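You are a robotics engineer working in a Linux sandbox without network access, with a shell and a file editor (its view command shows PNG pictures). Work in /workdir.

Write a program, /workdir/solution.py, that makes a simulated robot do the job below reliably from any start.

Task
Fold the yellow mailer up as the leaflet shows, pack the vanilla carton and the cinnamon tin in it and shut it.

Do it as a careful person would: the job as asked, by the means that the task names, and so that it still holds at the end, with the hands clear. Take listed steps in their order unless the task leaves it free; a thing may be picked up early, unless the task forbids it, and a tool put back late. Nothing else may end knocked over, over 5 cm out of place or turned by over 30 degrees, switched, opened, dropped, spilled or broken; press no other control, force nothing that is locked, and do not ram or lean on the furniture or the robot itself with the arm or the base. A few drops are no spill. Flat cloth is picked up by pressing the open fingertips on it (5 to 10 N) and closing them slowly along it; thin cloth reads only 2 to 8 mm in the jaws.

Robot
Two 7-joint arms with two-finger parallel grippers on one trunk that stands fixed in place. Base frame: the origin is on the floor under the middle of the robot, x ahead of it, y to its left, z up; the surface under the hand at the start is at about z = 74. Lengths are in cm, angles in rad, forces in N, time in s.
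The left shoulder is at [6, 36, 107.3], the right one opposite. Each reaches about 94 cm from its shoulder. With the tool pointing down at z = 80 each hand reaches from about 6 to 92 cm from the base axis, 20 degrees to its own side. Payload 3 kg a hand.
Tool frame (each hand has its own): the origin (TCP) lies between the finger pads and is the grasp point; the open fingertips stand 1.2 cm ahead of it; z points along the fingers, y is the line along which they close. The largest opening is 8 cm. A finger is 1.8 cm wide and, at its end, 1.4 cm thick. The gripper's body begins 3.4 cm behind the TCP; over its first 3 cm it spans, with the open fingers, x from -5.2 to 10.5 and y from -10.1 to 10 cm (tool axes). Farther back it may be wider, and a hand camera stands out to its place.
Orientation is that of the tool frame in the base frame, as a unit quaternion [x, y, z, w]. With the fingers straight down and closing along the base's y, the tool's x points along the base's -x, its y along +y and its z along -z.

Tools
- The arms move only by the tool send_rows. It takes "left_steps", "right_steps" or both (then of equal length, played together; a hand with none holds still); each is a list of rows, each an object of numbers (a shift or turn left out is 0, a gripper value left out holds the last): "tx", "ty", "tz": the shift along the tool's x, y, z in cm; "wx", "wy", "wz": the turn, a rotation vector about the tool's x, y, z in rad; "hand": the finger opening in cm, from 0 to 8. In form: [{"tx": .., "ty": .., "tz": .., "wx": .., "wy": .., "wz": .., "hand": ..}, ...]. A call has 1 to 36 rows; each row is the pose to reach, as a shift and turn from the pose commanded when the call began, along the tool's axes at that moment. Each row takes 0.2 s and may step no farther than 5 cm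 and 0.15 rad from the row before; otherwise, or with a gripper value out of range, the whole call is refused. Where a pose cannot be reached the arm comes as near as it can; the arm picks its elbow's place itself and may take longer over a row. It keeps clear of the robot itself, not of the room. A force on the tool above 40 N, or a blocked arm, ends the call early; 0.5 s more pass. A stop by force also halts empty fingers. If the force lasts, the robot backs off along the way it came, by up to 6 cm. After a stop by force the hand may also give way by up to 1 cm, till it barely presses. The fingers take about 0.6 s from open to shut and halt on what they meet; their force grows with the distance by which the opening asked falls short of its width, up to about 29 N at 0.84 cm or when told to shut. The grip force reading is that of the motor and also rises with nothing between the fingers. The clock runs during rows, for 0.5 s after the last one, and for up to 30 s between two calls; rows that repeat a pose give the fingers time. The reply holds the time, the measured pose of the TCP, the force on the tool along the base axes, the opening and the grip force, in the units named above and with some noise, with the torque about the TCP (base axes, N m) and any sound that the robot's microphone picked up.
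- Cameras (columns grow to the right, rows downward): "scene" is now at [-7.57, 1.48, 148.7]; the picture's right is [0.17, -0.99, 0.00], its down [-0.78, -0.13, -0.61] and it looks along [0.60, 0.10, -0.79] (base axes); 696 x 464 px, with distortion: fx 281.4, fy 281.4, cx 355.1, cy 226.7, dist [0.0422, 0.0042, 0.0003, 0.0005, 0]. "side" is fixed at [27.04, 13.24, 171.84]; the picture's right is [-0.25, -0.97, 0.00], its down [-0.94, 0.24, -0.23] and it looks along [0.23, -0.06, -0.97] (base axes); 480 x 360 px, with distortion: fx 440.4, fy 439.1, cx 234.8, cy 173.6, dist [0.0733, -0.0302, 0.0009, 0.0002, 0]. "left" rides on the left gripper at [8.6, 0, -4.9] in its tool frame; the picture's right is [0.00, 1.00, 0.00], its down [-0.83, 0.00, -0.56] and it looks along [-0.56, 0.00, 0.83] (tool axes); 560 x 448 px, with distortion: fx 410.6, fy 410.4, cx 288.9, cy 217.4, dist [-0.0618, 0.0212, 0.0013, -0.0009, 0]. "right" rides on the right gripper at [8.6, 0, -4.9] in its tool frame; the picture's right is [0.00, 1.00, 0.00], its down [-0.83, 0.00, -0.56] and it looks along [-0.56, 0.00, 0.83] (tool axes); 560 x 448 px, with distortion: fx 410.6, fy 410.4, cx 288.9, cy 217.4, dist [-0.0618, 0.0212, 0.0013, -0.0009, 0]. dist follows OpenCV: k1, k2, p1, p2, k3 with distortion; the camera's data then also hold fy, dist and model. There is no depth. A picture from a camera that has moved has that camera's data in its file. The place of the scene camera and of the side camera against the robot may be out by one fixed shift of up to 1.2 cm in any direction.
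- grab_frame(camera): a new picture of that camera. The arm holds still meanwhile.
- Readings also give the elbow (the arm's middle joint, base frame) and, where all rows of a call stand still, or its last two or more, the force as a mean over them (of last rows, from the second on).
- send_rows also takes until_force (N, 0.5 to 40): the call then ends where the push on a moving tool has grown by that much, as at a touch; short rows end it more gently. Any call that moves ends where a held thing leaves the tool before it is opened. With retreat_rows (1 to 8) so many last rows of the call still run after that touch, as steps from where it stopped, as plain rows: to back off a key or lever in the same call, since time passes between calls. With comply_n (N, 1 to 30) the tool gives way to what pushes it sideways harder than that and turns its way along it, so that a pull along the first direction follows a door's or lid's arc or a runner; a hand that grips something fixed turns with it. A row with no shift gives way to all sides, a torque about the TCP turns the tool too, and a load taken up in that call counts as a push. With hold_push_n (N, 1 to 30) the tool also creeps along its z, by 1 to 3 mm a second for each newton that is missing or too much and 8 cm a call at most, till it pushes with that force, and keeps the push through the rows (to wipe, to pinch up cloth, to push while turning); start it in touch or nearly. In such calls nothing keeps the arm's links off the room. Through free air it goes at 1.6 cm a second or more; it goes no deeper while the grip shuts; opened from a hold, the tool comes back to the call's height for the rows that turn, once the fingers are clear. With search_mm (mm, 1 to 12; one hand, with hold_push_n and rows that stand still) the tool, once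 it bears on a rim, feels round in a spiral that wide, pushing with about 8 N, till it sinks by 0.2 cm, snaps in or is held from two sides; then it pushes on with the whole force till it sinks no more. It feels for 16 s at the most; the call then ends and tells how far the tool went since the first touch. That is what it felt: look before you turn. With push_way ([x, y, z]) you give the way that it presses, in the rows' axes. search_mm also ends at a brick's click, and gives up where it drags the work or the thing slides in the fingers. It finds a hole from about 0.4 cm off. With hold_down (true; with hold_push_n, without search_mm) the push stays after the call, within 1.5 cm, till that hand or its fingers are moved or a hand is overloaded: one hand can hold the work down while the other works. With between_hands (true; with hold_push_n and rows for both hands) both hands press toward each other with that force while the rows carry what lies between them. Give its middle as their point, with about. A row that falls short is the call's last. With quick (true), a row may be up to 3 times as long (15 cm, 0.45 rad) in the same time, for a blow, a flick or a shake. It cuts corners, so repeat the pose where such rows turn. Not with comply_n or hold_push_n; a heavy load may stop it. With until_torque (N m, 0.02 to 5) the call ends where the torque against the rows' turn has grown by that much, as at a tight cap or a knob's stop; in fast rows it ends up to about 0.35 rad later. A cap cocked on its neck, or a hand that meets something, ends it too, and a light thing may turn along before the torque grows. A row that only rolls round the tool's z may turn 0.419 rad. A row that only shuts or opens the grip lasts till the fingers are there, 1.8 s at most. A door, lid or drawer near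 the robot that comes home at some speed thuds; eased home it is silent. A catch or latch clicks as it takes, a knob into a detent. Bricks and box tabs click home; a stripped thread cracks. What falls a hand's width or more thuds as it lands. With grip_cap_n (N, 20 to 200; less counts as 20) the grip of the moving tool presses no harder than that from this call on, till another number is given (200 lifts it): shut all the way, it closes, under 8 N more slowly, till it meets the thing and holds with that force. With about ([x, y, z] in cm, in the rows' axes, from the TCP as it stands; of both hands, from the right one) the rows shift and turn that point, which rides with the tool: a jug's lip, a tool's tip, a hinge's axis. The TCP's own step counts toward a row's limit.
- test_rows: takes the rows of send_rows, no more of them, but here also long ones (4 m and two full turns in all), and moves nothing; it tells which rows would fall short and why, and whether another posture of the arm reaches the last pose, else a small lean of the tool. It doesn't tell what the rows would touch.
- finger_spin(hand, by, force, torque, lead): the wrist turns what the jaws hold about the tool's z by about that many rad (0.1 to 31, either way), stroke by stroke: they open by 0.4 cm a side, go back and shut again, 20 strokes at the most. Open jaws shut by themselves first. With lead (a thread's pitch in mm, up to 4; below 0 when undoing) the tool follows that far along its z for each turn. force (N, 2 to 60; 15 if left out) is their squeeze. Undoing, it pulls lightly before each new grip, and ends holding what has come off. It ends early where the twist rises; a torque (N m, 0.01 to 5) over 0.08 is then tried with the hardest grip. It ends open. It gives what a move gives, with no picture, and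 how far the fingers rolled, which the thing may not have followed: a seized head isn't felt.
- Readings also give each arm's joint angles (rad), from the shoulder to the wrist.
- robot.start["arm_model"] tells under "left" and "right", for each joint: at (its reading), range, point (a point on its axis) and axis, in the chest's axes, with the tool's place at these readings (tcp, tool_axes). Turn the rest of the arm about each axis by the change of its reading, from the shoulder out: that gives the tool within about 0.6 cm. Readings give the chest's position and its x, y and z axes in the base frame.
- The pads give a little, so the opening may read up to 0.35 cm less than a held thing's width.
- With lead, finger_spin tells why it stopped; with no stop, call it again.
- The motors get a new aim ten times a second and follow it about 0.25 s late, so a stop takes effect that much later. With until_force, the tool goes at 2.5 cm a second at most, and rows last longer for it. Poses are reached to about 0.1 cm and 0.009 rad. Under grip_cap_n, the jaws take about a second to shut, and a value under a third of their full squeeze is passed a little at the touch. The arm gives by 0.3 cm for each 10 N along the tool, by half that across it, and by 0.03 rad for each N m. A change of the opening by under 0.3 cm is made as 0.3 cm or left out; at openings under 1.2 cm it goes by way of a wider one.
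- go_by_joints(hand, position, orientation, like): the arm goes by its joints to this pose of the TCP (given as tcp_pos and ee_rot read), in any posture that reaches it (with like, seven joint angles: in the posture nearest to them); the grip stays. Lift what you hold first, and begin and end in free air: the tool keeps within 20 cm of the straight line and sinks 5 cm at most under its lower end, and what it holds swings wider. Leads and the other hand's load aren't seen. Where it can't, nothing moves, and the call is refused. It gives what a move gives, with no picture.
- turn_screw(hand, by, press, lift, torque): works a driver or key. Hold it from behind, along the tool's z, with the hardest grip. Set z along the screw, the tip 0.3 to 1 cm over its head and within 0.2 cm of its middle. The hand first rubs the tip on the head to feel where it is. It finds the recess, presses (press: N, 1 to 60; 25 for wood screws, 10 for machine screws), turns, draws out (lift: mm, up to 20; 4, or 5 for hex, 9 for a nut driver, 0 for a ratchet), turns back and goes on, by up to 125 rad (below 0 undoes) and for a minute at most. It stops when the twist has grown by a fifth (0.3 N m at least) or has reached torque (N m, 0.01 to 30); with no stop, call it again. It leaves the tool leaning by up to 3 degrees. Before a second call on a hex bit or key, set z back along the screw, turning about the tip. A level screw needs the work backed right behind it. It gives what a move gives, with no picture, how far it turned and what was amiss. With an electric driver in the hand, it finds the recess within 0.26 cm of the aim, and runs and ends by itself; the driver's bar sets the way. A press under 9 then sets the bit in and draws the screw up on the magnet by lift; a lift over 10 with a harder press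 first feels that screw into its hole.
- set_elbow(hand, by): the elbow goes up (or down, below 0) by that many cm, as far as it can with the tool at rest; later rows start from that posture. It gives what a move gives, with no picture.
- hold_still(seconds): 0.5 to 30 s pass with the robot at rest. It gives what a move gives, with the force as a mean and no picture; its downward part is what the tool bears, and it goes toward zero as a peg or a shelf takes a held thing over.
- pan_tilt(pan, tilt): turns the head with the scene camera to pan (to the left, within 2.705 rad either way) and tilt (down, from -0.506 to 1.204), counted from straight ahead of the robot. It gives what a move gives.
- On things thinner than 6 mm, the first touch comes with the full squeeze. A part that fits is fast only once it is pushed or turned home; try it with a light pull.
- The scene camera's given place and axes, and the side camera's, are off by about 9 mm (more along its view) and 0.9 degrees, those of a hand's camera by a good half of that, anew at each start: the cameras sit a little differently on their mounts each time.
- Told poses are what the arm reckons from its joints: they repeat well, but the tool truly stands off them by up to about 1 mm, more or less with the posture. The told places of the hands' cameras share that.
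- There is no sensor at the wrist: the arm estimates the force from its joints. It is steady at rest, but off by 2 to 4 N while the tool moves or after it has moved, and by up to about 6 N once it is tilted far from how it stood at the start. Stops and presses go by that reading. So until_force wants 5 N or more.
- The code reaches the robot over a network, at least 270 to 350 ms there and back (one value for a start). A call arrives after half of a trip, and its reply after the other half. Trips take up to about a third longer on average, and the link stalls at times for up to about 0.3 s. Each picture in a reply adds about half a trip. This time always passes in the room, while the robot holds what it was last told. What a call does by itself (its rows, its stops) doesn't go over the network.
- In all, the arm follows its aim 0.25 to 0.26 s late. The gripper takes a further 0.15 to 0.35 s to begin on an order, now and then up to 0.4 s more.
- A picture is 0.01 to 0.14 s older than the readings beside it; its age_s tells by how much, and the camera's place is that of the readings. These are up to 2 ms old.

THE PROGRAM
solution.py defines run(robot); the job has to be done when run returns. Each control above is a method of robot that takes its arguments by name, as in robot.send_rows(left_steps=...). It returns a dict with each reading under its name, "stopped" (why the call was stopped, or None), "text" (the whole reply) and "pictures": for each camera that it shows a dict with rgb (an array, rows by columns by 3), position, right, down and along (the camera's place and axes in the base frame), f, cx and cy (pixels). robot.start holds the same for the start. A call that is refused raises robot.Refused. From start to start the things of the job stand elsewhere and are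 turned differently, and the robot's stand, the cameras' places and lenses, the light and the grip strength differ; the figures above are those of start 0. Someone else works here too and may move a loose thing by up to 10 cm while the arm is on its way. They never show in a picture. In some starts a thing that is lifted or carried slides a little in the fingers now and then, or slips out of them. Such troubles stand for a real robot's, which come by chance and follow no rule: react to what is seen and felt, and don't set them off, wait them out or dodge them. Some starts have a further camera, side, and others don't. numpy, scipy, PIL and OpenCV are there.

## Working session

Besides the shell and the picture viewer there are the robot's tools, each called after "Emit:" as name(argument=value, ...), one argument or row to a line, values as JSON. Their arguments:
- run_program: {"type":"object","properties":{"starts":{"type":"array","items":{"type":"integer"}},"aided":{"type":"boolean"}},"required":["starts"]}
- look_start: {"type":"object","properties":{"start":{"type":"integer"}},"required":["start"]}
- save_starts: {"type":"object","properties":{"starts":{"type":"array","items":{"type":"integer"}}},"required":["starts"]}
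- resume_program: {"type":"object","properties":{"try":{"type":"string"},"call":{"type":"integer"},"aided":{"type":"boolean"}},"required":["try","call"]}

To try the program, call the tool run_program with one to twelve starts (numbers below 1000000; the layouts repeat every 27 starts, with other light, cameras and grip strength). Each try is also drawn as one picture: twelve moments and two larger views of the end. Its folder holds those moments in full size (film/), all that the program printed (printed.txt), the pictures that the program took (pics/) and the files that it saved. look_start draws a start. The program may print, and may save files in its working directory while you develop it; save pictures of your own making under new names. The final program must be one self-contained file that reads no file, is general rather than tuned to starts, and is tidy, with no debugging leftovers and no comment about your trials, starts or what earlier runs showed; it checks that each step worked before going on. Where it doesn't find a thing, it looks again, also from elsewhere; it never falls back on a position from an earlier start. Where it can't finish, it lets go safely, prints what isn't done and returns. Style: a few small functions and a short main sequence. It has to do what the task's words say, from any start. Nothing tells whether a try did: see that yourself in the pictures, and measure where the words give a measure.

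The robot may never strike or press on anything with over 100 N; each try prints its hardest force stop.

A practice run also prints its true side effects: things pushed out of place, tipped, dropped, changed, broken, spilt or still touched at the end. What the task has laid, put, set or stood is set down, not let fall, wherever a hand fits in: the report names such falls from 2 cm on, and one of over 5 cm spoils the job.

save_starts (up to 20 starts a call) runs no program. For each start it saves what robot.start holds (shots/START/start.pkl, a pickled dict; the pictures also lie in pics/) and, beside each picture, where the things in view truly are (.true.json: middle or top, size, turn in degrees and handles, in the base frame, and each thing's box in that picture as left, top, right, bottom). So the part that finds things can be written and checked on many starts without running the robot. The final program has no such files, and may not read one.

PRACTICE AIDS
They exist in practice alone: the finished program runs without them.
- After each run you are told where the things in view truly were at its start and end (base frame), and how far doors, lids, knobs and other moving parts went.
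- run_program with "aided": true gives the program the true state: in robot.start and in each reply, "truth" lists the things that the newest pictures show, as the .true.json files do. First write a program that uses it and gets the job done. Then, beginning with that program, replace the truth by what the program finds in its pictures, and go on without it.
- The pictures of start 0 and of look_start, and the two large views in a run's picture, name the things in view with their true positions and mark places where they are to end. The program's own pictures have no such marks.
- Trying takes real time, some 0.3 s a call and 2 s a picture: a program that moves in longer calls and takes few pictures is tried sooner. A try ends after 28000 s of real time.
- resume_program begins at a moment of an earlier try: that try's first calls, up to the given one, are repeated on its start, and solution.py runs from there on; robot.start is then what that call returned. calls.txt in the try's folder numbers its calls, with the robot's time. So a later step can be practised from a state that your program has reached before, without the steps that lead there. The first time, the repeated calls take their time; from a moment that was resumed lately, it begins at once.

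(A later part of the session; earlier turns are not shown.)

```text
truly, at the start (base frame, cm): yellow mailer middle [57.5, -2.0, 74.1], turned -22.0 degrees; vanilla carton middle [55.1, 36.5, 74.8], turned 16.0 degrees; yellow mailer inside top [57.6, -1.6, 74.3], turned -22.0 degrees; cinnamon tin middle [43.2, -21.1, 74.8], turned 167.0 degrees; yellow mailer left lid wing middle [54.5, 17.1, 74.1], turned to 0.0 degrees (shut 90.0, open 0.0); yellow mailer front wall middle [54.4, -9.7, 74.1], turned to 0.0 degrees (shut 90.0, open 0.0); yellow mailer tuck flap middle [66.5, 20.6, 74.1], turned to -0.0 degrees (shut 90.0, open 0.0); yellow mailer left back ear middle [50.4, 9.6, 74.1], turned to 0.0 degrees (shut 90.0, open 0.0); yellow mailer lid middle [63.6, 13.3, 74.1], turned to -0.0 degrees (shut 90.0, open 0.0); yellow mailer left front ear middle [44.3, -5.6, 74.1], turned to -0.0 degrees (shut 90.0, open 0.0); yellow mailer right front ear middle [64.5, -13.7, 74.1], turned to -0.0 degrees (shut 90.0, open 0.0); shredding drum middle [52.5, -44.5, 79.5], turned -90.0 degrees; yellow mailer back wall middle [60.6, 5.8, 74.1], turned to -0.0 degrees (shut 90.0, open 0.0); grater housing middle [62.5, -44.0, 79.0], turned -90.0 degrees; yellow mailer left wall top middle [43.5, 3.6, 74.1], turned to 0.0 degrees (shut 90.0, open 0.0); yellow mailer left inner wall middle [40.5, 4.8, 74.1], turned to 0.0 degrees (shut 90.0, open 0.0)
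truly, at the end (base frame, cm): yellow mailer middle [49.8, -0.5, 74.1], turned -88.0 degrees; vanilla carton middle [50.3, 2.6, 75.1], turned 1.0 degrees; yellow mailer inside top [50.2, -0.5, 74.3], turned -88.0 degrees; cinnamon tin middle [50.4, -3.7, 75.1], turned -177.0 degrees; grater housing middle [62.5, -44.0, 79.0], turned -90.0 degrees; shredding drum middle [52.5, -44.5, 79.5], turned -90.0 degrees; heat dial middle [65.5, 48.5, 74.8], turned -90.0 degrees; hinge pin middle [55.7, 51.5, 74.8], turned -90.0 degrees; yellow dish middle [42.0, -44.0, 76.1], turned -90.0 degrees; grater column middle [43.5, -56.0, 77.7], turned -90.0 degrees; drip tray middle [56.7, 61.0, 75.0], turned -90.0 degrees; overflow ring middle [72.0, 58.5, 74.5], turned -90.0 degrees; grater base middle [58.5, -63.0, 76.0], turned -90.0 degrees; leaflet middle [82.4, -63.0, 87.3], turned -90.0 degrees; cheddar chunk middle [43.5, -65.0, 76.1], turned -90.0 degrees; yellow mailer right wall top middle [50.1, -9.0, 80.0], turned to 93.7 degrees (shut 90.0, open 0.0)
truly, parts that move: yellow mailer left lid wing turns from 90 (shut) to 0 (open) degrees: 0 at the start, 0 to 172 on the way, 95 at the end; yellow mailer front wall turns from 90 (shut) to 0 (open) degrees: 0 at the start, -15.3 to 91.2 on the way, 89.3 at the end; yellow mailer tuck flap turns from 90 (shut) to 0 (open) degrees: -0 at the start, -0 to 117.2 on the way, 88.2 at the end; yellow mailer left back ear turns from 90 (shut) to 0 (open) degrees: 0 at the start, -0.8 to 156.3 on the way, 89.5 at the end; yellow mailer lid turns from 90 (shut) to 0 (open) degrees: -0 at the start, -0.7 to 91.4 on the way, 91.4 at the end; yellow mailer left front ear turns from 90 (shut) to 0 (open) degrees: -0 at the start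, -1.5 to 163.4 on the way, 89.5 at the end; yellow mailer right front ear turns from 90 (shut) to 0 (open) degrees: -0 at the start, -0 to 162.8 on the way, 89.5 at the end; yellow mailer back wall turns from 90 (shut) to 0 (open) degrees: -0 at the start, -0 to 137.6 on the way, 91.2 at the end
Done: the mailer is folded, packed and shut.

start 156: the program ran to its end; ended at 739 s after 295 calls; force stops 0; side effects: none; picture: runs/078_start156/film.png
truly, at the start (base frame, cm): yellow mailer middle [55.2, -2.6, 74.1], turned -46.0 degrees; vanilla carton middle [51.3, 21.6, 74.8], turned -65.0 degrees; yellow mailer inside top [55.5, -2.3, 74.3], turned -46.0 degrees; cinnamon tin middle [57.6, -30.6, 74.8], turned -93.0 degrees; yellow mailer left back ear middle [53.6, 11.0, 74.1], turned to 0.0 degrees (shut 90.0, open 0.0); yellow mailer right front ear middle [56.8, -16.1, 74.1], turned to -0.0 degrees (shut 90.0, open 0.0); yellow mailer left wall top middle [44.8, 8.3, 74.1], turned to 0.0 degrees (shut 90.0, open 0.0); yellow mailer left inner wall middle [42.5, 10.7, 74.1], turned to 0.0 degrees (shut 90.0, open 0.0); yellow mailer left outer wall middle [47.0, 6.0, 74.1], turned to -0.0 degrees (shut 90.0, open 0.0); shredding drum middle [52.5, -49.5, 79.5], turned -90.0 degrees; yellow mailer left lid wing middle [60.4, 16.0, 74.1], turned to 0.0 degrees (shut 90.0, open 0.0); yellow mailer front wall middle [49.2, -8.3, 74.1], turned to 0.0 degrees (shut 90.0, open 0.0); yellow mailer back wall middle [61.2, 3.2, 74.1], turned to -0.0 degrees (shut 90.0, open 0.0); yellow dish middle [42.0, -49.0, 76.1], turned -90.0 degrees; yellow mailer left front ear middle [41.7, -0.4, 74.1], turned to -0.0 degrees (shut 90.0, open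 0.0); yellow mailer lid middle [67.1, 8.9, 74.1], turned to -0.0 degrees (shut 90.0, open 0.0)
truly, at the end (base frame, cm): yellow mailer middle [50.0, -2.0, 74.1], turned -89.0 degrees; vanilla carton middle [50.9, 1.1, 75.1], turned 1.0 degrees; yellow mailer inside top [50.4, -2.0, 74.3], turned -89.0 degrees; cinnamon tin middle [50.2, -5.2, 75.1], turned -180.0 degrees; grater housing middle [62.5, -49.0, 79.0], turned -90.0 degrees; shredding drum middle [52.5, -49.5, 79.5], turned -90.0 degrees; heat dial middle [65.5, 43.5, 74.8], turned -90.0 degrees; hinge pin middle [55.7, 46.5, 74.8], turned -90.0 degrees; drip tray middle [56.7, 56.0, 75.0], turned -90.0 degrees; overflow ring middle [72.0, 53.5, 74.5], turned -90.0 degrees; yellow dish middle [42.0, -49.0, 76.1], turned -90.0 degrees; grater column middle [43.5, -61.0, 77.7], turned -90.0 degrees; yellow mailer right wall top middle [50.1, -10.5, 80.0], turned to 93.7 degrees (shut 90.0, open 0.0); grater base middle [58.5, -68.0, 76.0], turned -90.0 degrees; yellow mailer right back ear middle [53.1, -10.5, 76.9], turned to 89.5 degrees (shut 90.0, open 0.0); yellow mailer right outer wall middle [50.1, -10.9, 77.1], turned to 89.5 degrees (shut 90.0, open 0.0)
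truly, parts that move: yellow mailer left back ear turns from 90 (shut) to 0 (open) degrees: 0 at the start, -0.3 to 158 on the way, 89.5 at the end; yellow mailer right front ear turns from 90 (shut) to 0 (open) degrees: -0 at the start, -0 to 164.1 on the way, 89.5 at the end; yellow mailer left wall top turns from 90 (shut) to 0 (open) degrees: 0 at the start, 0 to 99.1 on the way, 91.8 at the end; yellow mailer left inner wall turns from 90 (shut) to 0 (open) degrees: 0 at the start, 0 to 109.6 on the way, 87.5 at the end; yellow mailer left outer wall turns from 90 (shut) to 0 (open) degrees: -0 at the start, -2.4 to 90.4 on the way, 89.5 at the end; yellow mailer left lid wing turns from 90 (shut) to 0 (open) degrees: 0 at the start, 0 to 172 on the way, 94.6 at the end; yellow mailer front wall turns from 90 (shut) to 0 (open) degrees: 0 at the start, -12.4 to 91.5 on the way, 89.6 at the end; yellow mailer back wall turns from 90 (shut) to 0 (open) degrees: -0 at the start, -0 to 137.8 on the way, 90.9 at the end
Done: the mailer is folded, packed and shut.

start 157: the program ran to its end; ended at 696 s after 280 calls; force stops 0; side effects: none; picture: runs/078_start157/film.png
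truly, at the start (base frame, cm): yellow mailer middle [51.7, -6.1, 74.1], turned -86.0 degrees; vanilla carton middle [58.1, 21.1, 74.8], turned 19.0 degrees; yellow mailer inside top [52.1, -6.1, 74.3], turned -86.0 degrees; cinnamon tin middle [72.9, -24.5, 74.8], turned -99.0 degrees; yellow mailer left inner wall middle [50.4, 12.2, 74.1], turned to 0.0 degrees (shut 90.0, open 0.0); yellow mailer left wall top middle [50.7, 9.0, 74.1], turned to 0.0 degrees (shut 90.0, open 0.0); yellow mailer right wall top middle [52.7, -21.1, 74.1], turned to 0.0 degrees (shut 90.0, open 0.0); yellow mailer right inner wall middle [52.9, -24.4, 74.1], turned to 0.0 degrees (shut 90.0, open 0.0); yellow mailer right outer wall middle [52.4, -17.9, 74.1], turned to -0.0 degrees (shut 90.0, open 0.0); yellow mailer left outer wall middle [50.9, 5.7, 74.1], turned to -0.0 degrees (shut 90.0, open 0.0); yellow mailer left back ear middle [59.1, 5.3, 74.1], turned to 0.0 degrees (shut 90.0, open 0.0); yellow mailer right back ear middle [60.6, -16.4, 74.1], turned to 0.0 degrees (shut 90.0, open 0.0); yellow mailer right front ear middle [44.2, -17.5, 74.1], turned to -0.0 degrees (shut 90.0, open 0.0); yellow mailer left lid wing middle [67.6, 4.9, 74.1], turned to 0.0 degrees (shut 90.0, open 0.0); yellow mailer left front ear middle [42.7, 4.2, 74.1], turned to -0.0 degrees (shut 90.0, open 0.0); yellow mailer right lid wing middle [68.9, -14.8, 74.1], turned to 0.0 degrees (shut 90.0, open 0.0)
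truly, at the end (base frame, cm): yellow mailer middle [49.8, -2.0, 74.1], turned -89.0 degrees; vanilla carton middle [49.6, 1.1, 75.1], turned 2.0 degrees; yellow mailer inside top [50.2, -2.0, 74.3], turned -89.0 degrees; hinge pin middle [60.7, 41.5, 74.8], turned -90.0 degrees; shredding drum middle [57.5, -54.5, 79.5], turned -90.0 degrees; grater housing middle [67.5, -54.0, 79.0], turned -90.0 degrees; heat dial middle [70.5, 38.5, 74.8], turned -90.0 degrees; drip tray middle [61.7, 51.0, 75.0], turned -90.0 degrees; yellow dish middle [47.0, -54.0, 76.1], turned -90.0 degrees; overflow ring middle [77.0, 48.5, 74.5], turned -90.0 degrees; grater column middle [48.5, -66.0, 77.7], turned -90.0 degrees; yellow mailer right wall top middle [49.9, -10.6, 80.0], turned to 93.8 degrees (shut 90.0, open 0.0); yellow mailer right outer wall middle [49.9, -10.9, 77.1], turned to 89.6 degrees (shut 90.0, open 0.0); yellow mailer right inner wall middle [49.9, -10.2, 77.1], turned to 85.5 degrees (shut 90.0, open 0.0); yellow mailer right lid wing middle [50.0, -9.6, 77.7], turned to 94.2 degrees (shut 90.0, open 0.0); yellow mailer right front ear middle [46.8, -10.6, 77.0], turned to 89.5 degrees (shut 90.0, open 0.0)
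truly, parts that move: yellow mailer left inner wall turns from 90 (shut) to 0 (open) degrees: 0 at the start, 0 to 109 on the way, 87.9 at the end; yellow mailer left wall top turns from 90 (shut) to 0 (open) degrees: 0 at the start, 0 to 99.3 on the way, 91.4 at the end; yellow mailer right wall top turns from 90 (shut) to 0 (open) degrees: 0 at the start, 0 to 97.7 on the way, 93.8 at the end; yellow mailer right inner wall turns from 90 (shut) to 0 (open) degrees: 0 at the start, 0 to 110 on the way, 85.5 at the end; yellow mailer right outer wall turns from 90 (shut) to 0 (open) degrees: -0 at the start, -2.7 to 90.4 on the way, 89.6 at the end; yellow mailer left outer wall turns from 90 (shut) to 0 (open) degrees: -0 at the start, -2.8 to 90.4 on the way, 89.5 at the end; yellow mailer left back ear turns from 90 (shut) to 0 (open) degrees: 0 at the start, -0.3 to 157.7 on the way, 89.5 at the end; yellow mailer right back ear turns from 90 (shut) to 0 (open) degrees: 0 at the start, 0 to 147.8 on the way, 89.5 at the end
Done: the mailer is folded, packed and shut.
```

```bash
cd /workdir; cat > dev/mont.py <<'E'
import sys,glob,json,numpy as np,cv2
run=sys.argv[1]; tiles=[]
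for d in sorted(glob.glob(f'/workdir/runs/{run}_start*'),key=lambda d:int(d.split('start')[1])):
    pics=sorted(glob.glob(d+'/pics/*_scene.png')); row=[]
    last=cv2.imread(pics[-1]).astype(float); b,g,r=cv2.split(last); y=(2*g-.7*r-1.3*b)/(r+g+b+60)
    s=cv2.blur(y,(50,26)); s[:170]=0; s[330:]=0; s[:,:230]=0; s[:,470:]=0; i,j=np.unravel_index(s.argmax(),s.shape)
    for p in (pics[-4],pics[-1]):
        row.append(cv2.resize(cv2.imread(p)[i-50:i+40,j-55:j+55],None,fx=2,fy=2,interpolation=cv2.INTER_CUBIC))
    t=np.hstack(row); cv2.putText(t,d.split('start')[1],(4,20),0,.7,(255,255,255),2); tiles.append(t)
while len(tiles)%3: tiles.append(tiles[0]*0)
cv2.imwrite('/workdir/v/mont.png',np.vstack([np.hstack(tiles[k:k+3]) for k in range(0,len(tiles),3)]))
E
python3 dev/mont.py 078
```

```text
(no output)
```

View /workdir/v/mont.png

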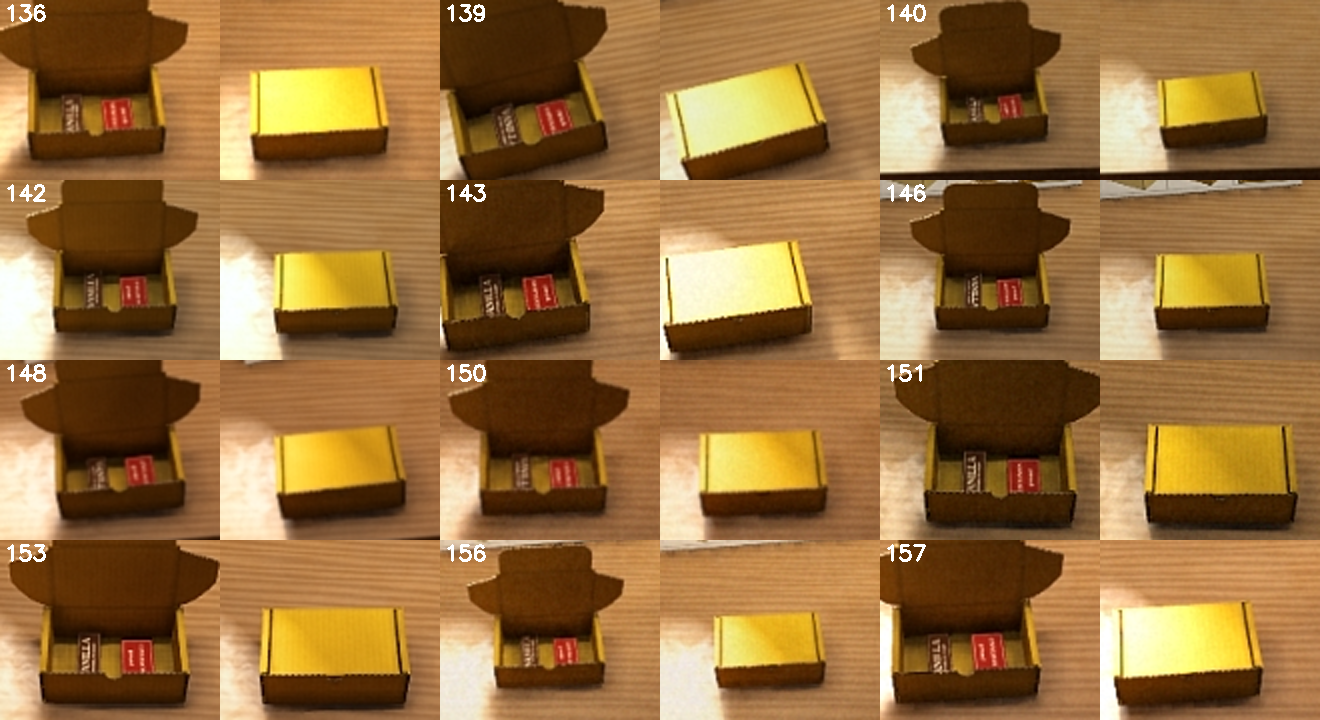

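```bash
cd /workdir; head -c 600 runs/078_start140/pics/000_scene.json | tr -d ' \n' | cut -c1-300; echo; for s in 136 139 140 142 143 146 148 150 151 153 156 157; do echo -n "$s: "; ls runs/078_start$s/pics | grep png | tail -n +4 | sed -E 's/.png//; s/[0-9]+_//; s/scene/s/; s/left/L/; s/right/R/; s/side//' | tr -d '\n'; echo; done; python3 - <<'E'
import glob,cv2,numpy as np
pics=sorted(glob.glob('/workdir/runs/078_start140/pics/*_scene.png'))[-14:-2]
t=[]
for p in pics:
    a=cv2.imread(p)[130:310,200:530].copy(); cv2.putText(a,p.split('/')[-1][:3],(4,20),0,.6,(255,255,255),2); t.append(a)
cv2.imwrite('/workdir/v/a.png',np.vstack([np.hstack(t[k:k+4]) for k in (0,4,8)]))
E
```

```text
{"position":[-6.94,-0.36,149.34],"right":[-0.0379,-0.9993,0.0],"down":[-0.7494,0.0284,-0.6615],"along":[0.661,-0.0251,-0.75],"f":260.9,"cx":355.1,"cy":226.7,"fy":261.0,"dist":[0.0422,0.0042,0.0003,0.0005,0],"model":"radial","age_s":0.03}

136: sLLLRRRsRsLssLssssssssRsssssLsssRsssss
139: sLLLRRRsRsLLssLLssssssssRsssssLsssRsssss
140: sLLLRRRsRsLLssssssRsssLssRssssLsssssLssssLsLsssLsssRsssss
142: sLLLRRRsRsLssLssssssssRsssssLsssRsssss
143: sLLLRRRsRsLssLssssssssRsssssLsssRsssss
146: sLLLRRRsRsLssssssssssssssLsssssLsssRsssss
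148: sLLLRRRsRsLssssssssssssssRssssLsssssLsssRsssss
150: sLLLRRRsRsLssLssssssssssssRsssssLsssRsssss
151: sLLLRRRsRsLssRsssssssssssssssssLsssRsssss
153: sLLLRRRsRsLssRssssssssLsssssLsssRsssss
156: sLLLRRRsRsLLssLLssssssssRsssssLsssRsssss
157: sLLLRRRsRsLLssLsssssssssLsssRsssss
```

View /workdir/v/a.png

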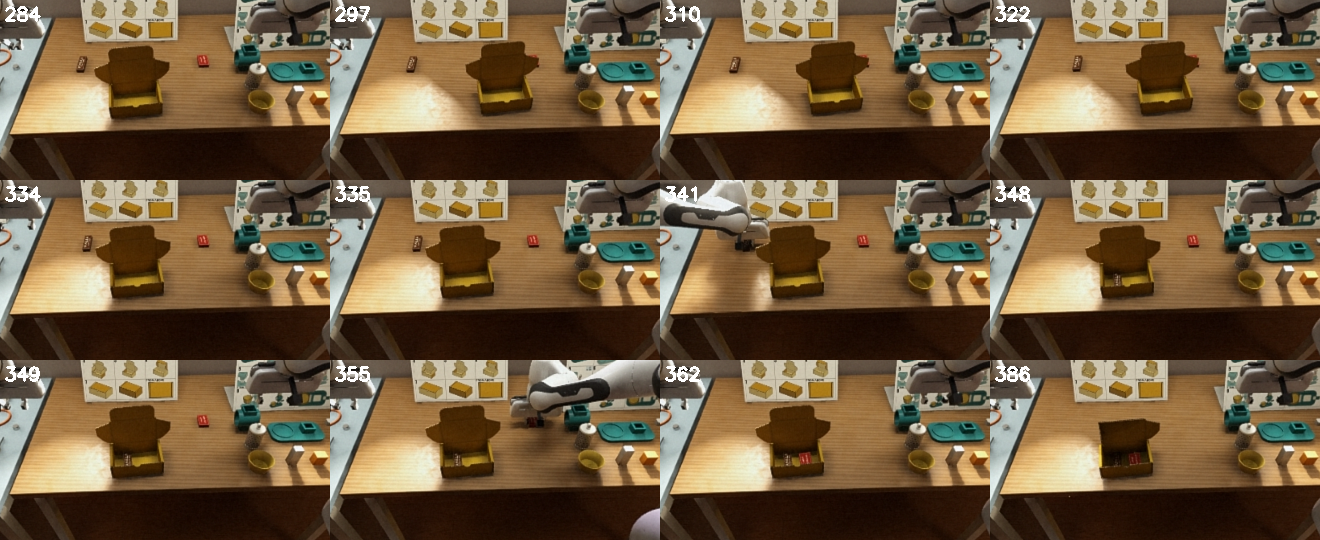

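Emit:
run_program(
  starts=[158,159,160,5400,5402,5403,5406,5409,5410,5412,5414,5417],
)

```text
start 158: the program ran to its end; ended at 814 s after 323 calls; force stops 0; side effects: none; picture: runs/079_start158/film.png
truly, at the start (base frame, cm): yellow mailer middle [52.9, -14.2, 74.1], turned 46.0 degrees; vanilla carton middle [46.7, 26.7, 74.8], turned 13.0 degrees; yellow mailer inside top [52.6, -13.9, 74.3], turned 46.0 degrees; cinnamon tin middle [39.6, -36.6, 74.8], turned -138.0 degrees; yellow mailer right lid wing middle [47.9, 4.4, 74.1], turned to 0.0 degrees (shut 90.0, open 0.0); yellow mailer right back ear middle [54.6, -0.7, 74.1], turned to 0.0 degrees (shut 90.0, open 0.0); yellow mailer right inner wall middle [65.7, -1.1, 74.1], turned to 0.0 degrees (shut 90.0, open 0.0); yellow mailer right wall top middle [63.4, -3.4, 74.1], turned to 0.0 degrees (shut 90.0, open 0.0); shredding drum middle [52.5, -49.5, 79.5], turned -90.0 degrees; yellow mailer right outer wall middle [61.1, -5.8, 74.1], turned to -0.0 degrees (shut 90.0, open 0.0); yellow mailer left front ear middle [51.2, -27.7, 74.1], turned to -0.0 degrees (shut 90.0, open 0.0); grater housing middle [62.5, -49.0, 79.0], turned -90.0 degrees; yellow mailer left wall top middle [42.3, -25.0, 74.1], turned to 0.0 degrees (shut 90.0, open 0.0); yellow mailer left inner wall middle [40.1, -27.3, 74.1], turned to 0.0 degrees (shut 90.0, open 0.0); yellow mailer lid middle [41.0, -2.7, 74.1], turned to -0.0 degrees (shut 90.0, open 0.0); yellow mailer left outer wall middle [44.6, -22.7, 74.1], turned to -0.0 degrees (shut 90.0, open 0.0)
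truly, at the end (base frame, cm): yellow mailer middle [49.9, -1.8, 74.1], turned -89.0 degrees; vanilla carton middle [50.7, 1.1, 75.1], turned 1.0 degrees; yellow mailer inside top [50.3, -1.8, 74.3], turned -89.0 degrees; cinnamon tin middle [50.4, -5.2, 75.1], turned -180.0 degrees; grater housing middle [62.5, -49.0, 79.0], turned -90.0 degrees; shredding drum middle [52.5, -49.5, 79.5], turned -90.0 degrees; heat dial middle [65.5, 43.5, 74.8], turned -90.0 degrees; hinge pin middle [55.7, 46.5, 74.8], turned -90.0 degrees; drip tray middle [56.7, 56.0, 75.0], turned -90.0 degrees; overflow ring middle [72.0, 53.5, 74.5], turned -90.0 degrees; yellow dish middle [42.0, -49.0, 76.1], turned -90.0 degrees; grater column middle [43.5, -61.0, 77.7], turned -90.0 degrees; yellow mailer right wall top middle [50.0, -10.3, 80.0], turned to 93.8 degrees (shut 90.0, open 0.0); grater base middle [58.5, -68.0, 76.0], turned -90.0 degrees; yellow mailer right back ear middle [52.9, -10.3, 76.9], turned to 89.5 degrees (shut 90.0, open 0.0); yellow mailer right outer wall middle [50.0, -10.7, 77.1], turned to 89.5 degrees (shut 90.0, open 0.0)
truly, parts that move: yellow mailer right lid wing turns from 90 (shut) to 0 (open) degrees: 0 at the start, -0.4 to 172 on the way, 94.4 at the end; yellow mailer right back ear turns from 90 (shut) to 0 (open) degrees: 0 at the start, 0 to 152.1 on the way, 89.5 at the end; yellow mailer right inner wall turns from 90 (shut) to 0 (open) degrees: 0 at the start, 0 to 109.2 on the way, 85.5 at the end; yellow mailer right wall top turns from 90 (shut) to 0 (open) degrees: 0 at the start, 0 to 98.9 on the way, 93.8 at the end; yellow mailer right outer wall turns from 90 (shut) to 0 (open) degrees: -0 at the start, -2.5 to 90.4 on the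 way, 89.5 at the end; yellow mailer left front ear turns from 90 (shut) to 0 (open) degrees: -0 at the start, -0.7 to 163.6 on the way, 89.5 at the end; yellow mailer left wall top turns from 90 (shut) to 0 (open) degrees: 0 at the start, 0 to 99.4 on the way, 90.5 at the end; yellow mailer left inner wall turns from 90 (shut) to 0 (open) degrees: 0 at the start, 0 to 109.6 on the way, 88.8 at the end
Done: the mailer is folded, packed and shut.

start 159: the program ran to its end; ended at 729 s after 291 calls; force stops 0; side effects: none; picture: runs/079_start159/film.png
truly, at the start (base frame, cm): yellow mailer middle [48.8, -13.5, 74.1], turned -99.0 degrees; vanilla carton middle [72.5, 10.5, 74.8], turned -114.0 degrees; yellow mailer inside top [49.2, -13.5, 74.3], turned -99.0 degrees; cinnamon tin middle [55.0, -39.2, 74.8], turned -50.0 degrees; yellow mailer left inner wall middle [51.8, 4.6, 74.1], turned to 0.0 degrees (shut 90.0, open 0.0); yellow mailer left wall top middle [51.2, 1.4, 74.1], turned to 0.0 degrees (shut 90.0, open 0.0); yellow mailer left outer wall middle [50.7, -1.8, 74.1], turned to -0.0 degrees (shut 90.0, open 0.0); yellow mailer left front ear middle [42.4, -1.4, 74.1], turned to -0.0 degrees (shut 90.0, open 0.0); yellow mailer right inner wall middle [45.8, -31.6, 74.1], turned to 0.0 degrees (shut 90.0, open 0.0); yellow mailer left back ear middle [58.6, -4.1, 74.1], turned to 0.0 degrees (shut 90.0, open 0.0); yellow mailer right wall top middle [46.3, -28.4, 74.1], turned to 0.0 degrees (shut 90.0, open 0.0); yellow mailer right outer wall middle [46.9, -25.1, 74.1], turned to -0.0 degrees (shut 90.0, open 0.0); yellow mailer right front ear middle [38.9, -22.9, 74.1], turned to -0.0 degrees (shut 90.0,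 open 0.0); yellow mailer front wall middle [40.6, -12.1, 74.1], turned to 0.0 degrees (shut 90.0, open 0.0); yellow mailer right back ear middle [55.1, -25.5, 74.1], turned to 0.0 degrees (shut 90.0, open 0.0); yellow mailer back wall middle [57.0, -14.8, 74.1], turned to -0.0 degrees (shut 90.0, open 0.0)
truly, at the end (base frame, cm): yellow mailer middle [49.9, -1.9, 74.1], turned -90.0 degrees; vanilla carton middle [50.7, 1.1, 75.1], turned -1.0 degrees; yellow mailer inside top [50.3, -1.9, 74.3], turned -90.0 degrees; cinnamon tin middle [50.3, -5.2, 75.1], turned 0.0 degrees; hinge pin middle [55.7, 36.5, 74.8], turned -90.0 degrees; drip tray middle [56.7, 46.0, 75.0], turned -90.0 degrees; heat dial middle [65.5, 33.5, 74.8], turned -90.0 degrees; overflow ring middle [72.0, 43.5, 74.5], turned -90.0 degrees; grater housing middle [62.5, -59.0, 79.0], turned -90.0 degrees; shredding drum middle [52.5, -59.5, 79.5], turned -90.0 degrees; yellow dish middle [42.0, -59.0, 76.1], turned -90.0 degrees; yellow mailer right wall top middle [49.9, -10.5, 80.0], turned to 93.7 degrees (shut 90.0, open 0.0); yellow mailer right back ear middle [52.9, -10.4, 76.9], turned to 89.5 degrees (shut 90.0, open 0.0); leaflet middle [87.3, -19.7, 87.3], turned -95.0 degrees; yellow mailer right outer wall middle [49.9, -10.8, 77.1], turned to 89.5 degrees (shut 90.0, open 0.0); yellow mailer right inner wall middle [49.9, -10.1, 77.1], turned to 85.6 degrees (shut 90.0, open 0.0)
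truly, parts that move: yellow mailer left inner wall turns from 90 (shut) to 0 (open) degrees: 0 at the start, 0 to 108.5 on the way, 87.4 at the end; yellow mailer left wall top turns from 90 (shut) to 0 (open) degrees: 0 at the start, 0 to 99.1 on the way, 92 at the end; yellow mailer left outer wall turns from 90 (shut) to 0 (open) degrees: -0 at the start, -2.6 to 90.4 on the way, 89.5 at the end; yellow mailer left front ear turns from 90 (shut) to 0 (open) degrees: -0 at the start, -1.5 to 164.2 on the way, 89.5 at the end; yellow mailer right inner wall turns from 90 (shut) to 0 (open) degrees: 0 at the start, 0 to 109.4 on the way, 85.6 at the end; yellow mailer left back ear turns from 90 (shut) to 0 (open) degrees: 0 at the start, -0.4 to 154.7 on the way, 89.5 at the end; yellow mailer right wall top turns from 90 (shut) to 0 (open) degrees: 0 at the start, 0 to 94.9 on the way, 93.7 at the end; yellow mailer right outer wall turns from 90 (shut) to 0 (open) degrees: -0 at the start, -2.5 to 90.4 on the way, 89.5 at the end
Done: the mailer is folded, packed and shut.

start 160: the program ran to its end; ended at 738 s after 301 calls; force stops 0; side effects: none; picture: runs/079_start160/film.png
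truly, at the start (base frame, cm): yellow mailer middle [56.9, 5.0, 74.1], turned -160.0 degrees; vanilla carton middle [51.6, 22.9, 74.8], turned 15.0 degrees; yellow mailer inside top [57.0, 4.6, 74.3], turned -160.0 degrees; cinnamon tin middle [45.7, -19.2, 74.8], turned -169.0 degrees; yellow mailer tuck flap middle [65.3, -17.9, 74.1], turned to -0.0 degrees (shut 90.0, open 0.0); yellow mailer front wall middle [54.0, 12.8, 74.1], turned to 0.0 degrees (shut 90.0, open 0.0); yellow mailer right front ear middle [43.8, 8.9, 74.1], turned to -0.0 degrees (shut 90.0, open 0.0); yellow mailer lid middle [62.6, -10.6, 74.1], turned to -0.0 degrees (shut 90.0, open 0.0); yellow mailer right lid wing middle [53.4, -14.0, 74.1], turned to 0.0 degrees (shut 90.0, open 0.0); yellow mailer left front ear middle [64.2, 16.4, 74.1], turned to -0.0 degrees (shut 90.0, open 0.0); yellow mailer left lid wing middle [71.9, -7.2, 74.1], turned to 0.0 degrees (shut 90.0, open 0.0); grater housing middle [67.5, -49.0, 79.0], turned -90.0 degrees; shredding drum middle [57.5, -49.5, 79.5], turned -90.0 degrees; yellow mailer right outer wall middle [45.8, 0.9, 74.1], turned to -0.0 degrees (shut 90.0, open 0.0); yellow mailer back wall middle [59.8, -2.9, 74.1], turned to -0.0 degrees (shut 90.0, open 0.0); hinge pin middle [60.7, 46.5, 74.8], turned -90.0 degrees
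truly, at the end (base frame, cm): yellow mailer middle [49.9, -2.0, 74.2], turned -90.0 degrees; vanilla carton middle [50.7, 1.1, 75.2], turned 1.0 degrees; yellow mailer inside top [50.3, -2.0, 74.3], turned -90.0 degrees; cinnamon tin middle [50.4, -5.1, 75.2], turned -179.0 degrees; shredding drum middle [57.5, -49.5, 79.5], turned -90.0 degrees; grater housing middle [67.5, -49.0, 79.0], turned -90.0 degrees; hinge pin middle [60.7, 46.5, 74.8], turned -90.0 degrees; heat dial middle [70.5, 43.5, 74.8], turned -90.0 degrees; yellow dish middle [47.0, -49.0, 76.1], turned -90.0 degrees; drip tray middle [61.7, 56.0, 75.0], turned -90.0 degrees; grater column middle [48.5, -61.0, 77.7], turned -90.0 degrees; overflow ring middle [77.0, 53.5, 74.5], turned -90.0 degrees; yellow mailer right wall top middle [50.0, -10.5, 80.0], turned to 94.9 degrees (shut 90.0, open 0.0); grater base middle [63.5, -68.0, 76.0], turned -90.0 degrees; yellow mailer right back ear middle [52.9, -10.5, 76.9], turned to 89.5 degrees (shut 90.0, open 0.0); yellow mailer right outer wall middle [50.0, -10.9, 77.1], turned to 89.6 degrees (shut 90.0, open 0.0)
truly, parts that move: yellow mailer tuck flap turns from 90 (shut) to 0 (open) degrees: -0 at the start, -0 to 114.3 on the way, 88.1 at the end; yellow mailer front wall turns from 90 (shut) to 0 (open) degrees: 0 at the start, -11.4 to 91.3 on the way, 89.4 at the end; yellow mailer right front ear turns from 90 (shut) to 0 (open) degrees: -0 at the start, -0 to 163 on the way, 89.5 at the end; yellow mailer lid turns from 90 (shut) to 0 (open) degrees: -0 at the start, -0.1 to 91.5 on the way, 91.5 at the end; yellow mailer right lid wing turns from 90 (shut) to 0 (open) degrees: 0 at the start, 0 to 172 on the way, 101.7 at the end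; yellow mailer left front ear turns from 90 (shut) to 0 (open) degrees: -0 at the start, -0.3 to 162 on the way, 89.5 at the end; yellow mailer left lid wing turns from 90 (shut) to 0 (open) degrees: 0 at the start, 0 to 172 on the way, 101.6 at the end; yellow mailer right outer wall turns from 90 (shut) to 0 (open) degrees: -0 at the start, -2.6 to 90.4 on the way, 89.6 at the end
Done: the mailer is folded, packed and shut.

start 5400: the program ran to its end; ended at 799 s after 321 calls; force stops 0; side effects: none; picture: runs/079_start5400/film.png
truly, at the start (base frame, cm): yellow mailer middle [48.8, 6.6, 74.1], turned -48.0 degrees; vanilla carton middle [51.8, 36.3, 74.8], turned 83.0 degrees; yellow mailer inside top [49.1, 6.9, 74.3], turned -48.0 degrees; cinnamon tin middle [51.8, -21.0, 74.8], turned 1.0 degrees; yellow mailer right front ear middle [49.9, -6.9, 74.1], turned to -0.0 degrees (shut 90.0, open 0.0); yellow mailer right inner wall middle [61.0, -7.0, 74.1], turned to 0.0 degrees (shut 90.0, open 0.0); yellow mailer right wall top middle [58.9, -4.6, 74.1], turned to 0.0 degrees (shut 90.0, open 0.0); yellow mailer right outer wall middle [56.7, -2.1, 74.1], turned to -0.0 degrees (shut 90.0, open 0.0); grater housing middle [57.5, -34.0, 79.0], turned -90.0 degrees; shredding drum middle [47.5, -34.5, 79.5], turned -90.0 degrees; yellow mailer right back ear middle [62.1, 4.1, 74.1], turned to 0.0 degrees (shut 90.0, open 0.0); yellow mailer front wall middle [42.6, 1.1, 74.1], turned to 0.0 degrees (shut 90.0, open 0.0); yellow mailer left lid wing middle [54.5, 25.1, 74.1], turned to 0.0 degrees (shut 90.0, open 0.0); yellow mailer left back ear middle [47.6, 20.2, 74.1], turned to 0.0 degrees (shut 90.0, open 0.0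); yellow mailer left inner wall middle [36.5, 20.2, 74.1], turned to 0.0 degrees (shut 90.0, open 0.0); yellow mailer left wall top middle [38.7, 17.8, 74.1], turned to 0.0 degrees (shut 90.0, open 0.0)
truly, at the end (base frame, cm): yellow mailer middle [46.9, 9.2, 74.1], turned -85.0 degrees; vanilla carton middle [47.3, 12.5, 75.1], turned -174.0 degrees; yellow mailer inside top [47.3, 9.2, 74.3], turned -85.0 degrees; cinnamon tin middle [47.6, 6.2, 75.1], turned 6.0 degrees; grater housing middle [57.5, -34.1, 79.0], turned -89.0 degrees; shredding drum middle [47.5, -34.5, 79.5], turned -90.0 degrees; leaflet middle [77.4, -53.0, 87.3], turned -90.0 degrees; grater base middle [53.5, -53.0, 76.0], turned -90.0 degrees; heat dial middle [60.5, 58.5, 74.8], turned -90.0 degrees; grater column middle [38.5, -46.0, 77.7], turned -90.0 degrees; yellow mailer left wall top middle [46.1, 17.7, 80.0], turned to 91.4 degrees (shut 90.0, open 0.0); yellow mailer left back ear middle [49.1, 17.9, 76.9], turned to 89.5 degrees (shut 90.0, open 0.0); yellow dish middle [37.0, -34.0, 76.1], turned -90.0 degrees; yellow mailer left outer wall middle [46.1, 18.0, 77.1], turned to 89.5 degrees (shut 90.0, open 0.0); hinge pin middle [50.7, 61.5, 74.8], turned -90.0 degrees; yellow mailer left inner wall middle [46.2, 17.3, 77.1], turned to 87.9 degrees (shut 90.0, open 0.0)
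truly, parts that move: yellow mailer right front ear turns from 90 (shut) to 0 (open) degrees: -0 at the start, -0 to 166.3 on the way, 89.5 at the end; yellow mailer right inner wall turns from 90 (shut) to 0 (open) degrees: 0 at the start, 0 to 100 on the way, 85.5 at the end; yellow mailer right wall top turns from 90 (shut) to 0 (open) degrees: 0 at the start, 0 to 99.1 on the way, 93.8 at the end; yellow mailer right outer wall turns from 90 (shut) to 0 (open) degrees: -0 at the start, -2.3 to 90.4 on the way, 89.6 at the end; yellow mailer right back ear turns from 90 (shut) to 0 (open) degrees: 0 at the start, 0 to 153.8 on the way, 89.5 at the end; yellow mailer front wall turns from 90 (shut) to 0 (open) degrees: 0 at the start, -13.1 to 91.3 on the way, 89.3 at the end; yellow mailer left lid wing turns from 90 (shut) to 0 (open) degrees: 0 at the start, 0 to 172 on the way, 94 at the end; yellow mailer left back ear turns from 90 (shut) to 0 (open) degrees: 0 at the start, -0.6 to 156.6 on the way, 89.5 at the end
Done: the mailer is folded, packed and shut.

start 5402: the program ran to its end; ended at 901 s after 371 calls; force stops 0; side effects: none; picture: runs/079_start5402/film.png
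truly, at the start (base frame, cm): yellow mailer middle [53.1, -8.4, 74.1], turned 108.0 degrees; vanilla carton middle [62.0, 23.1, 74.8], turned -94.0 degrees; yellow mailer inside top [52.7, -8.5, 74.3], turned 108.0 degrees; cinnamon tin middle [53.4, -35.5, 74.8], turned 124.0 degrees; yellow mailer right front ear middle [57.5, 4.5, 74.1], turned to -0.0 degrees (shut 90.0, open 0.0); yellow mailer left inner wall middle [58.9, -25.8, 74.1], turned to 0.0 degrees (shut 90.0, open 0.0); yellow mailer front wall middle [61.0, -5.7, 74.1], turned to 0.0 degrees (shut 90.0, open 0.0); yellow mailer left wall top middle [57.9, -22.7, 74.1], turned to 0.0 degrees (shut 90.0, open 0.0); yellow mailer left back ear middle [48.8, -21.3, 74.1], turned to 0.0 degrees (shut 90.0, open 0.0); yellow mailer right wall top middle [48.3, 5.9, 74.1], turned to 0.0 degrees (shut 90.0, open 0.0); yellow mailer left outer wall middle [56.9, -19.6, 74.1], turned to -0.0 degrees (shut 90.0, open 0.0); yellow mailer right outer wall middle [49.4, 2.8, 74.1], turned to -0.0 degrees (shut 90.0, open 0.0); yellow mailer right inner wall middle [47.3, 9.0, 74.1], turned to 0.0 degrees (shut 90.0, open 0.0); yellow mailer left lid wing middle [40.5, -23.0, 74.1], turned to 0.0 degrees (shut 90.0, open 0.0); leaflet middle [87.4, -11.0, 87.3], turned -82.0 degrees; yellow mailer left front ear middle [64.3, -16.1, 74.1], turned to -0.0 degrees (shut 90.0, open 0.0)
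truly, at the end (base frame, cm): yellow mailer middle [49.5, -1.7, 74.1], turned -89.0 degrees; vanilla carton middle [49.9, 1.2, 75.1], turned 1.0 degrees; yellow mailer inside top [49.9, -1.7, 74.3], turned -89.0 degrees; cinnamon tin middle [49.5, -5.1, 75.1], turned 1.0 degrees; heat dial middle [65.5, 38.5, 74.8], turned -90.0 degrees; hinge pin middle [55.7, 41.5, 74.8], turned -90.0 degrees; grater housing middle [62.5, -54.0, 79.0], turned -90.0 degrees; shredding drum middle [52.5, -54.5, 79.5], turned -90.0 degrees; drip tray middle [56.7, 51.0, 75.0], turned -90.0 degrees; overflow ring middle [72.0, 48.5, 74.5], turned -90.0 degrees; yellow dish middle [42.0, -54.0, 76.1], turned -90.0 degrees; yellow mailer right wall top middle [49.6, -10.3, 80.0], turned to 93.7 degrees (shut 90.0, open 0.0); grater column middle [43.5, -66.0, 77.7], turned -90.0 degrees; yellow mailer right back ear middle [52.6, -10.2, 76.9], turned to 89.5 degrees (shut 90.0, open 0.0); yellow mailer right outer wall middle [49.6, -10.6, 77.1], turned to 89.5 degrees (shut 90.0, open 0.0); yellow mailer right inner wall middle [49.6, -9.9, 77.1], turned to 85.6 degrees (shut 90.0, open 0.0)
truly, parts that move: yellow mailer right front ear turns from 90 (shut) to 0 (open) degrees: -0 at the start, -0 to 161.6 on the way, 89.5 at the end; yellow mailer left inner wall turns from 90 (shut) to 0 (open) degrees: 0 at the start, 0 to 109.7 on the way, 87.3 at the end; yellow mailer front wall turns from 90 (shut) to 0 (open) degrees: 0 at the start, -11.9 to 91.3 on the way, 89.3 at the end; yellow mailer left wall top turns from 90 (shut) to 0 (open) degrees: 0 at the start, 0 to 99.1 on the way, 92 at the end; yellow mailer left back ear turns from 90 (shut) to 0 (open) degrees: 0 at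 the start, -0.3 to 158.8 on the way, 89.5 at the end; yellow mailer right wall top turns from 90 (shut) to 0 (open) degrees: 0 at the start, 0 to 97.8 on the way, 93.7 at the end; yellow mailer left outer wall turns from 90 (shut) to 0 (open) degrees: -0 at the start, -2.9 to 90.4 on the way, 89.5 at the end; yellow mailer right outer wall turns from 90 (shut) to 0 (open) degrees: -0 at the start, -2.6 to 90.4 on the way, 89.5 at the end
Done: the mailer is folded, packed and shut.

start 5403: the program ran to its end; ended at 751 s after 306 calls; force stops 0; side effects: none; picture: runs/079_start5403/film.png
truly, at the start (base frame, cm): yellow mailer middle [57.2, -0.8, 74.1], turned -170.0 degrees; vanilla carton middle [61.2, 22.9, 74.8], turned -158.0 degrees; yellow mailer inside top [57.2, -1.2, 74.3], turned -170.0 degrees; cinnamon tin middle [56.0, -35.7, 74.8], turned -91.0 degrees; yellow mailer front wall middle [55.7, 7.4, 74.1], turned to 0.0 degrees (shut 90.0, open 0.0); yellow mailer right lid wing middle [50.4, -18.8, 74.1], turned to 0.0 degrees (shut 90.0, open 0.0); yellow mailer right front ear middle [45.0, 5.4, 74.1], turned to -0.0 degrees (shut 90.0, open 0.0); yellow mailer left front ear middle [66.4, 9.2, 74.1], turned to -0.0 degrees (shut 90.0, open 0.0); yellow mailer tuck flap middle [61.4, -24.7, 74.1], turned to -0.0 degrees (shut 90.0, open 0.0); yellow mailer right back ear middle [47.9, -10.7, 74.1], turned to 0.0 degrees (shut 90.0, open 0.0); yellow mailer lid middle [60.1, -17.1, 74.1], turned to -0.0 degrees (shut 90.0, open 0.0); yellow mailer right outer wall middle [45.5, -2.8, 74.1], turned to -0.0 degrees (shut 90.0, open 0.0); yellow mailer right wall top middle [42.3, -3.4, 74.1], turned to -0.0 degrees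 (shut 90.0, open 0.0); yellow mailer left outer wall middle [68.8, 1.3, 74.1], turned to -0.0 degrees (shut 90.0, open 0.0); yellow mailer back wall middle [58.6, -9.0, 74.1], turned to -0.0 degrees (shut 90.0, open 0.0); yellow mailer right inner wall middle [39.1, -4.0, 74.1], turned to -0.0 degrees (shut 90.0, open 0.0)
truly, at the end (base frame, cm): yellow mailer middle [49.8, -2.0, 74.1], turned -89.0 degrees; vanilla carton middle [50.0, 1.2, 75.1], turned -178.0 degrees; yellow mailer inside top [50.2, -2.0, 74.3], turned -89.0 degrees; cinnamon tin middle [50.2, -5.3, 75.1], turned -178.0 degrees; hinge pin middle [60.7, 41.5, 74.8], turned -90.0 degrees; shredding drum middle [57.5, -54.5, 79.5], turned -90.0 degrees; grater housing middle [67.5, -54.0, 79.0], turned -90.0 degrees; heat dial middle [70.5, 38.5, 74.8], turned -90.0 degrees; drip tray middle [61.7, 51.0, 75.0], turned -90.0 degrees; yellow dish middle [47.0, -54.0, 76.1], turned -90.0 degrees; overflow ring middle [77.0, 48.5, 74.5], turned -90.0 degrees; grater column middle [48.5, -66.0, 77.7], turned -90.0 degrees; yellow mailer right wall top middle [49.9, -10.5, 80.0], turned to 93.8 degrees (shut 90.0, open 0.0); yellow mailer right back ear middle [52.9, -10.4, 76.9], turned to 89.5 degrees (shut 90.0, open 0.0); yellow mailer right outer wall middle [49.9, -10.8, 77.1], turned to 89.5 degrees (shut 90.0, open 0.0); yellow mailer right inner wall middle [49.9, -10.1, 77.1], turned to 85.5 degrees (shut 90.0, open 0.0)
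truly, parts that move: yellow mailer front wall turns from 90 (shut) to 0 (open) degrees: 0 at the start, -12.1 to 91.3 on the way, 89.3 at the end; yellow mailer right lid wing turns from 90 (shut) to 0 (open) degrees: 0 at the start, -2.3 to 172 on the way, 101.6 at the end; yellow mailer right front ear turns from 90 (shut) to 0 (open) degrees: -0 at the start, -0 to 162.8 on the way, 89.5 at the end; yellow mailer left front ear turns from 90 (shut) to 0 (open) degrees: -0 at the start, -1 to 164.4 on the way, 89.5 at the end; yellow mailer tuck flap turns from 90 (shut) to 0 (open) degrees: -0 at the start, -0 to 115.2 on the way, 88.1 at the end; yellow mailer right back ear turns from 90 (shut) to 0 (open) degrees: 0 at the start, 0 to 151.2 on the way, 89.5 at the end; yellow mailer lid turns from 90 (shut) to 0 (open) degrees: -0 at the start, -0.8 to 91.5 on the way, 91.5 at the end; yellow mailer right outer wall turns from 90 (shut) to 0 (open) degrees: -0 at the start, -2.5 to 90.5 on the way, 89.5 at the end
Done: the mailer is folded, packed and shut.

start 5406: the program ran to its end; ended at 144 s after 66 calls; force stops 0; side effects: none; picture: runs/079_start5406/film.png
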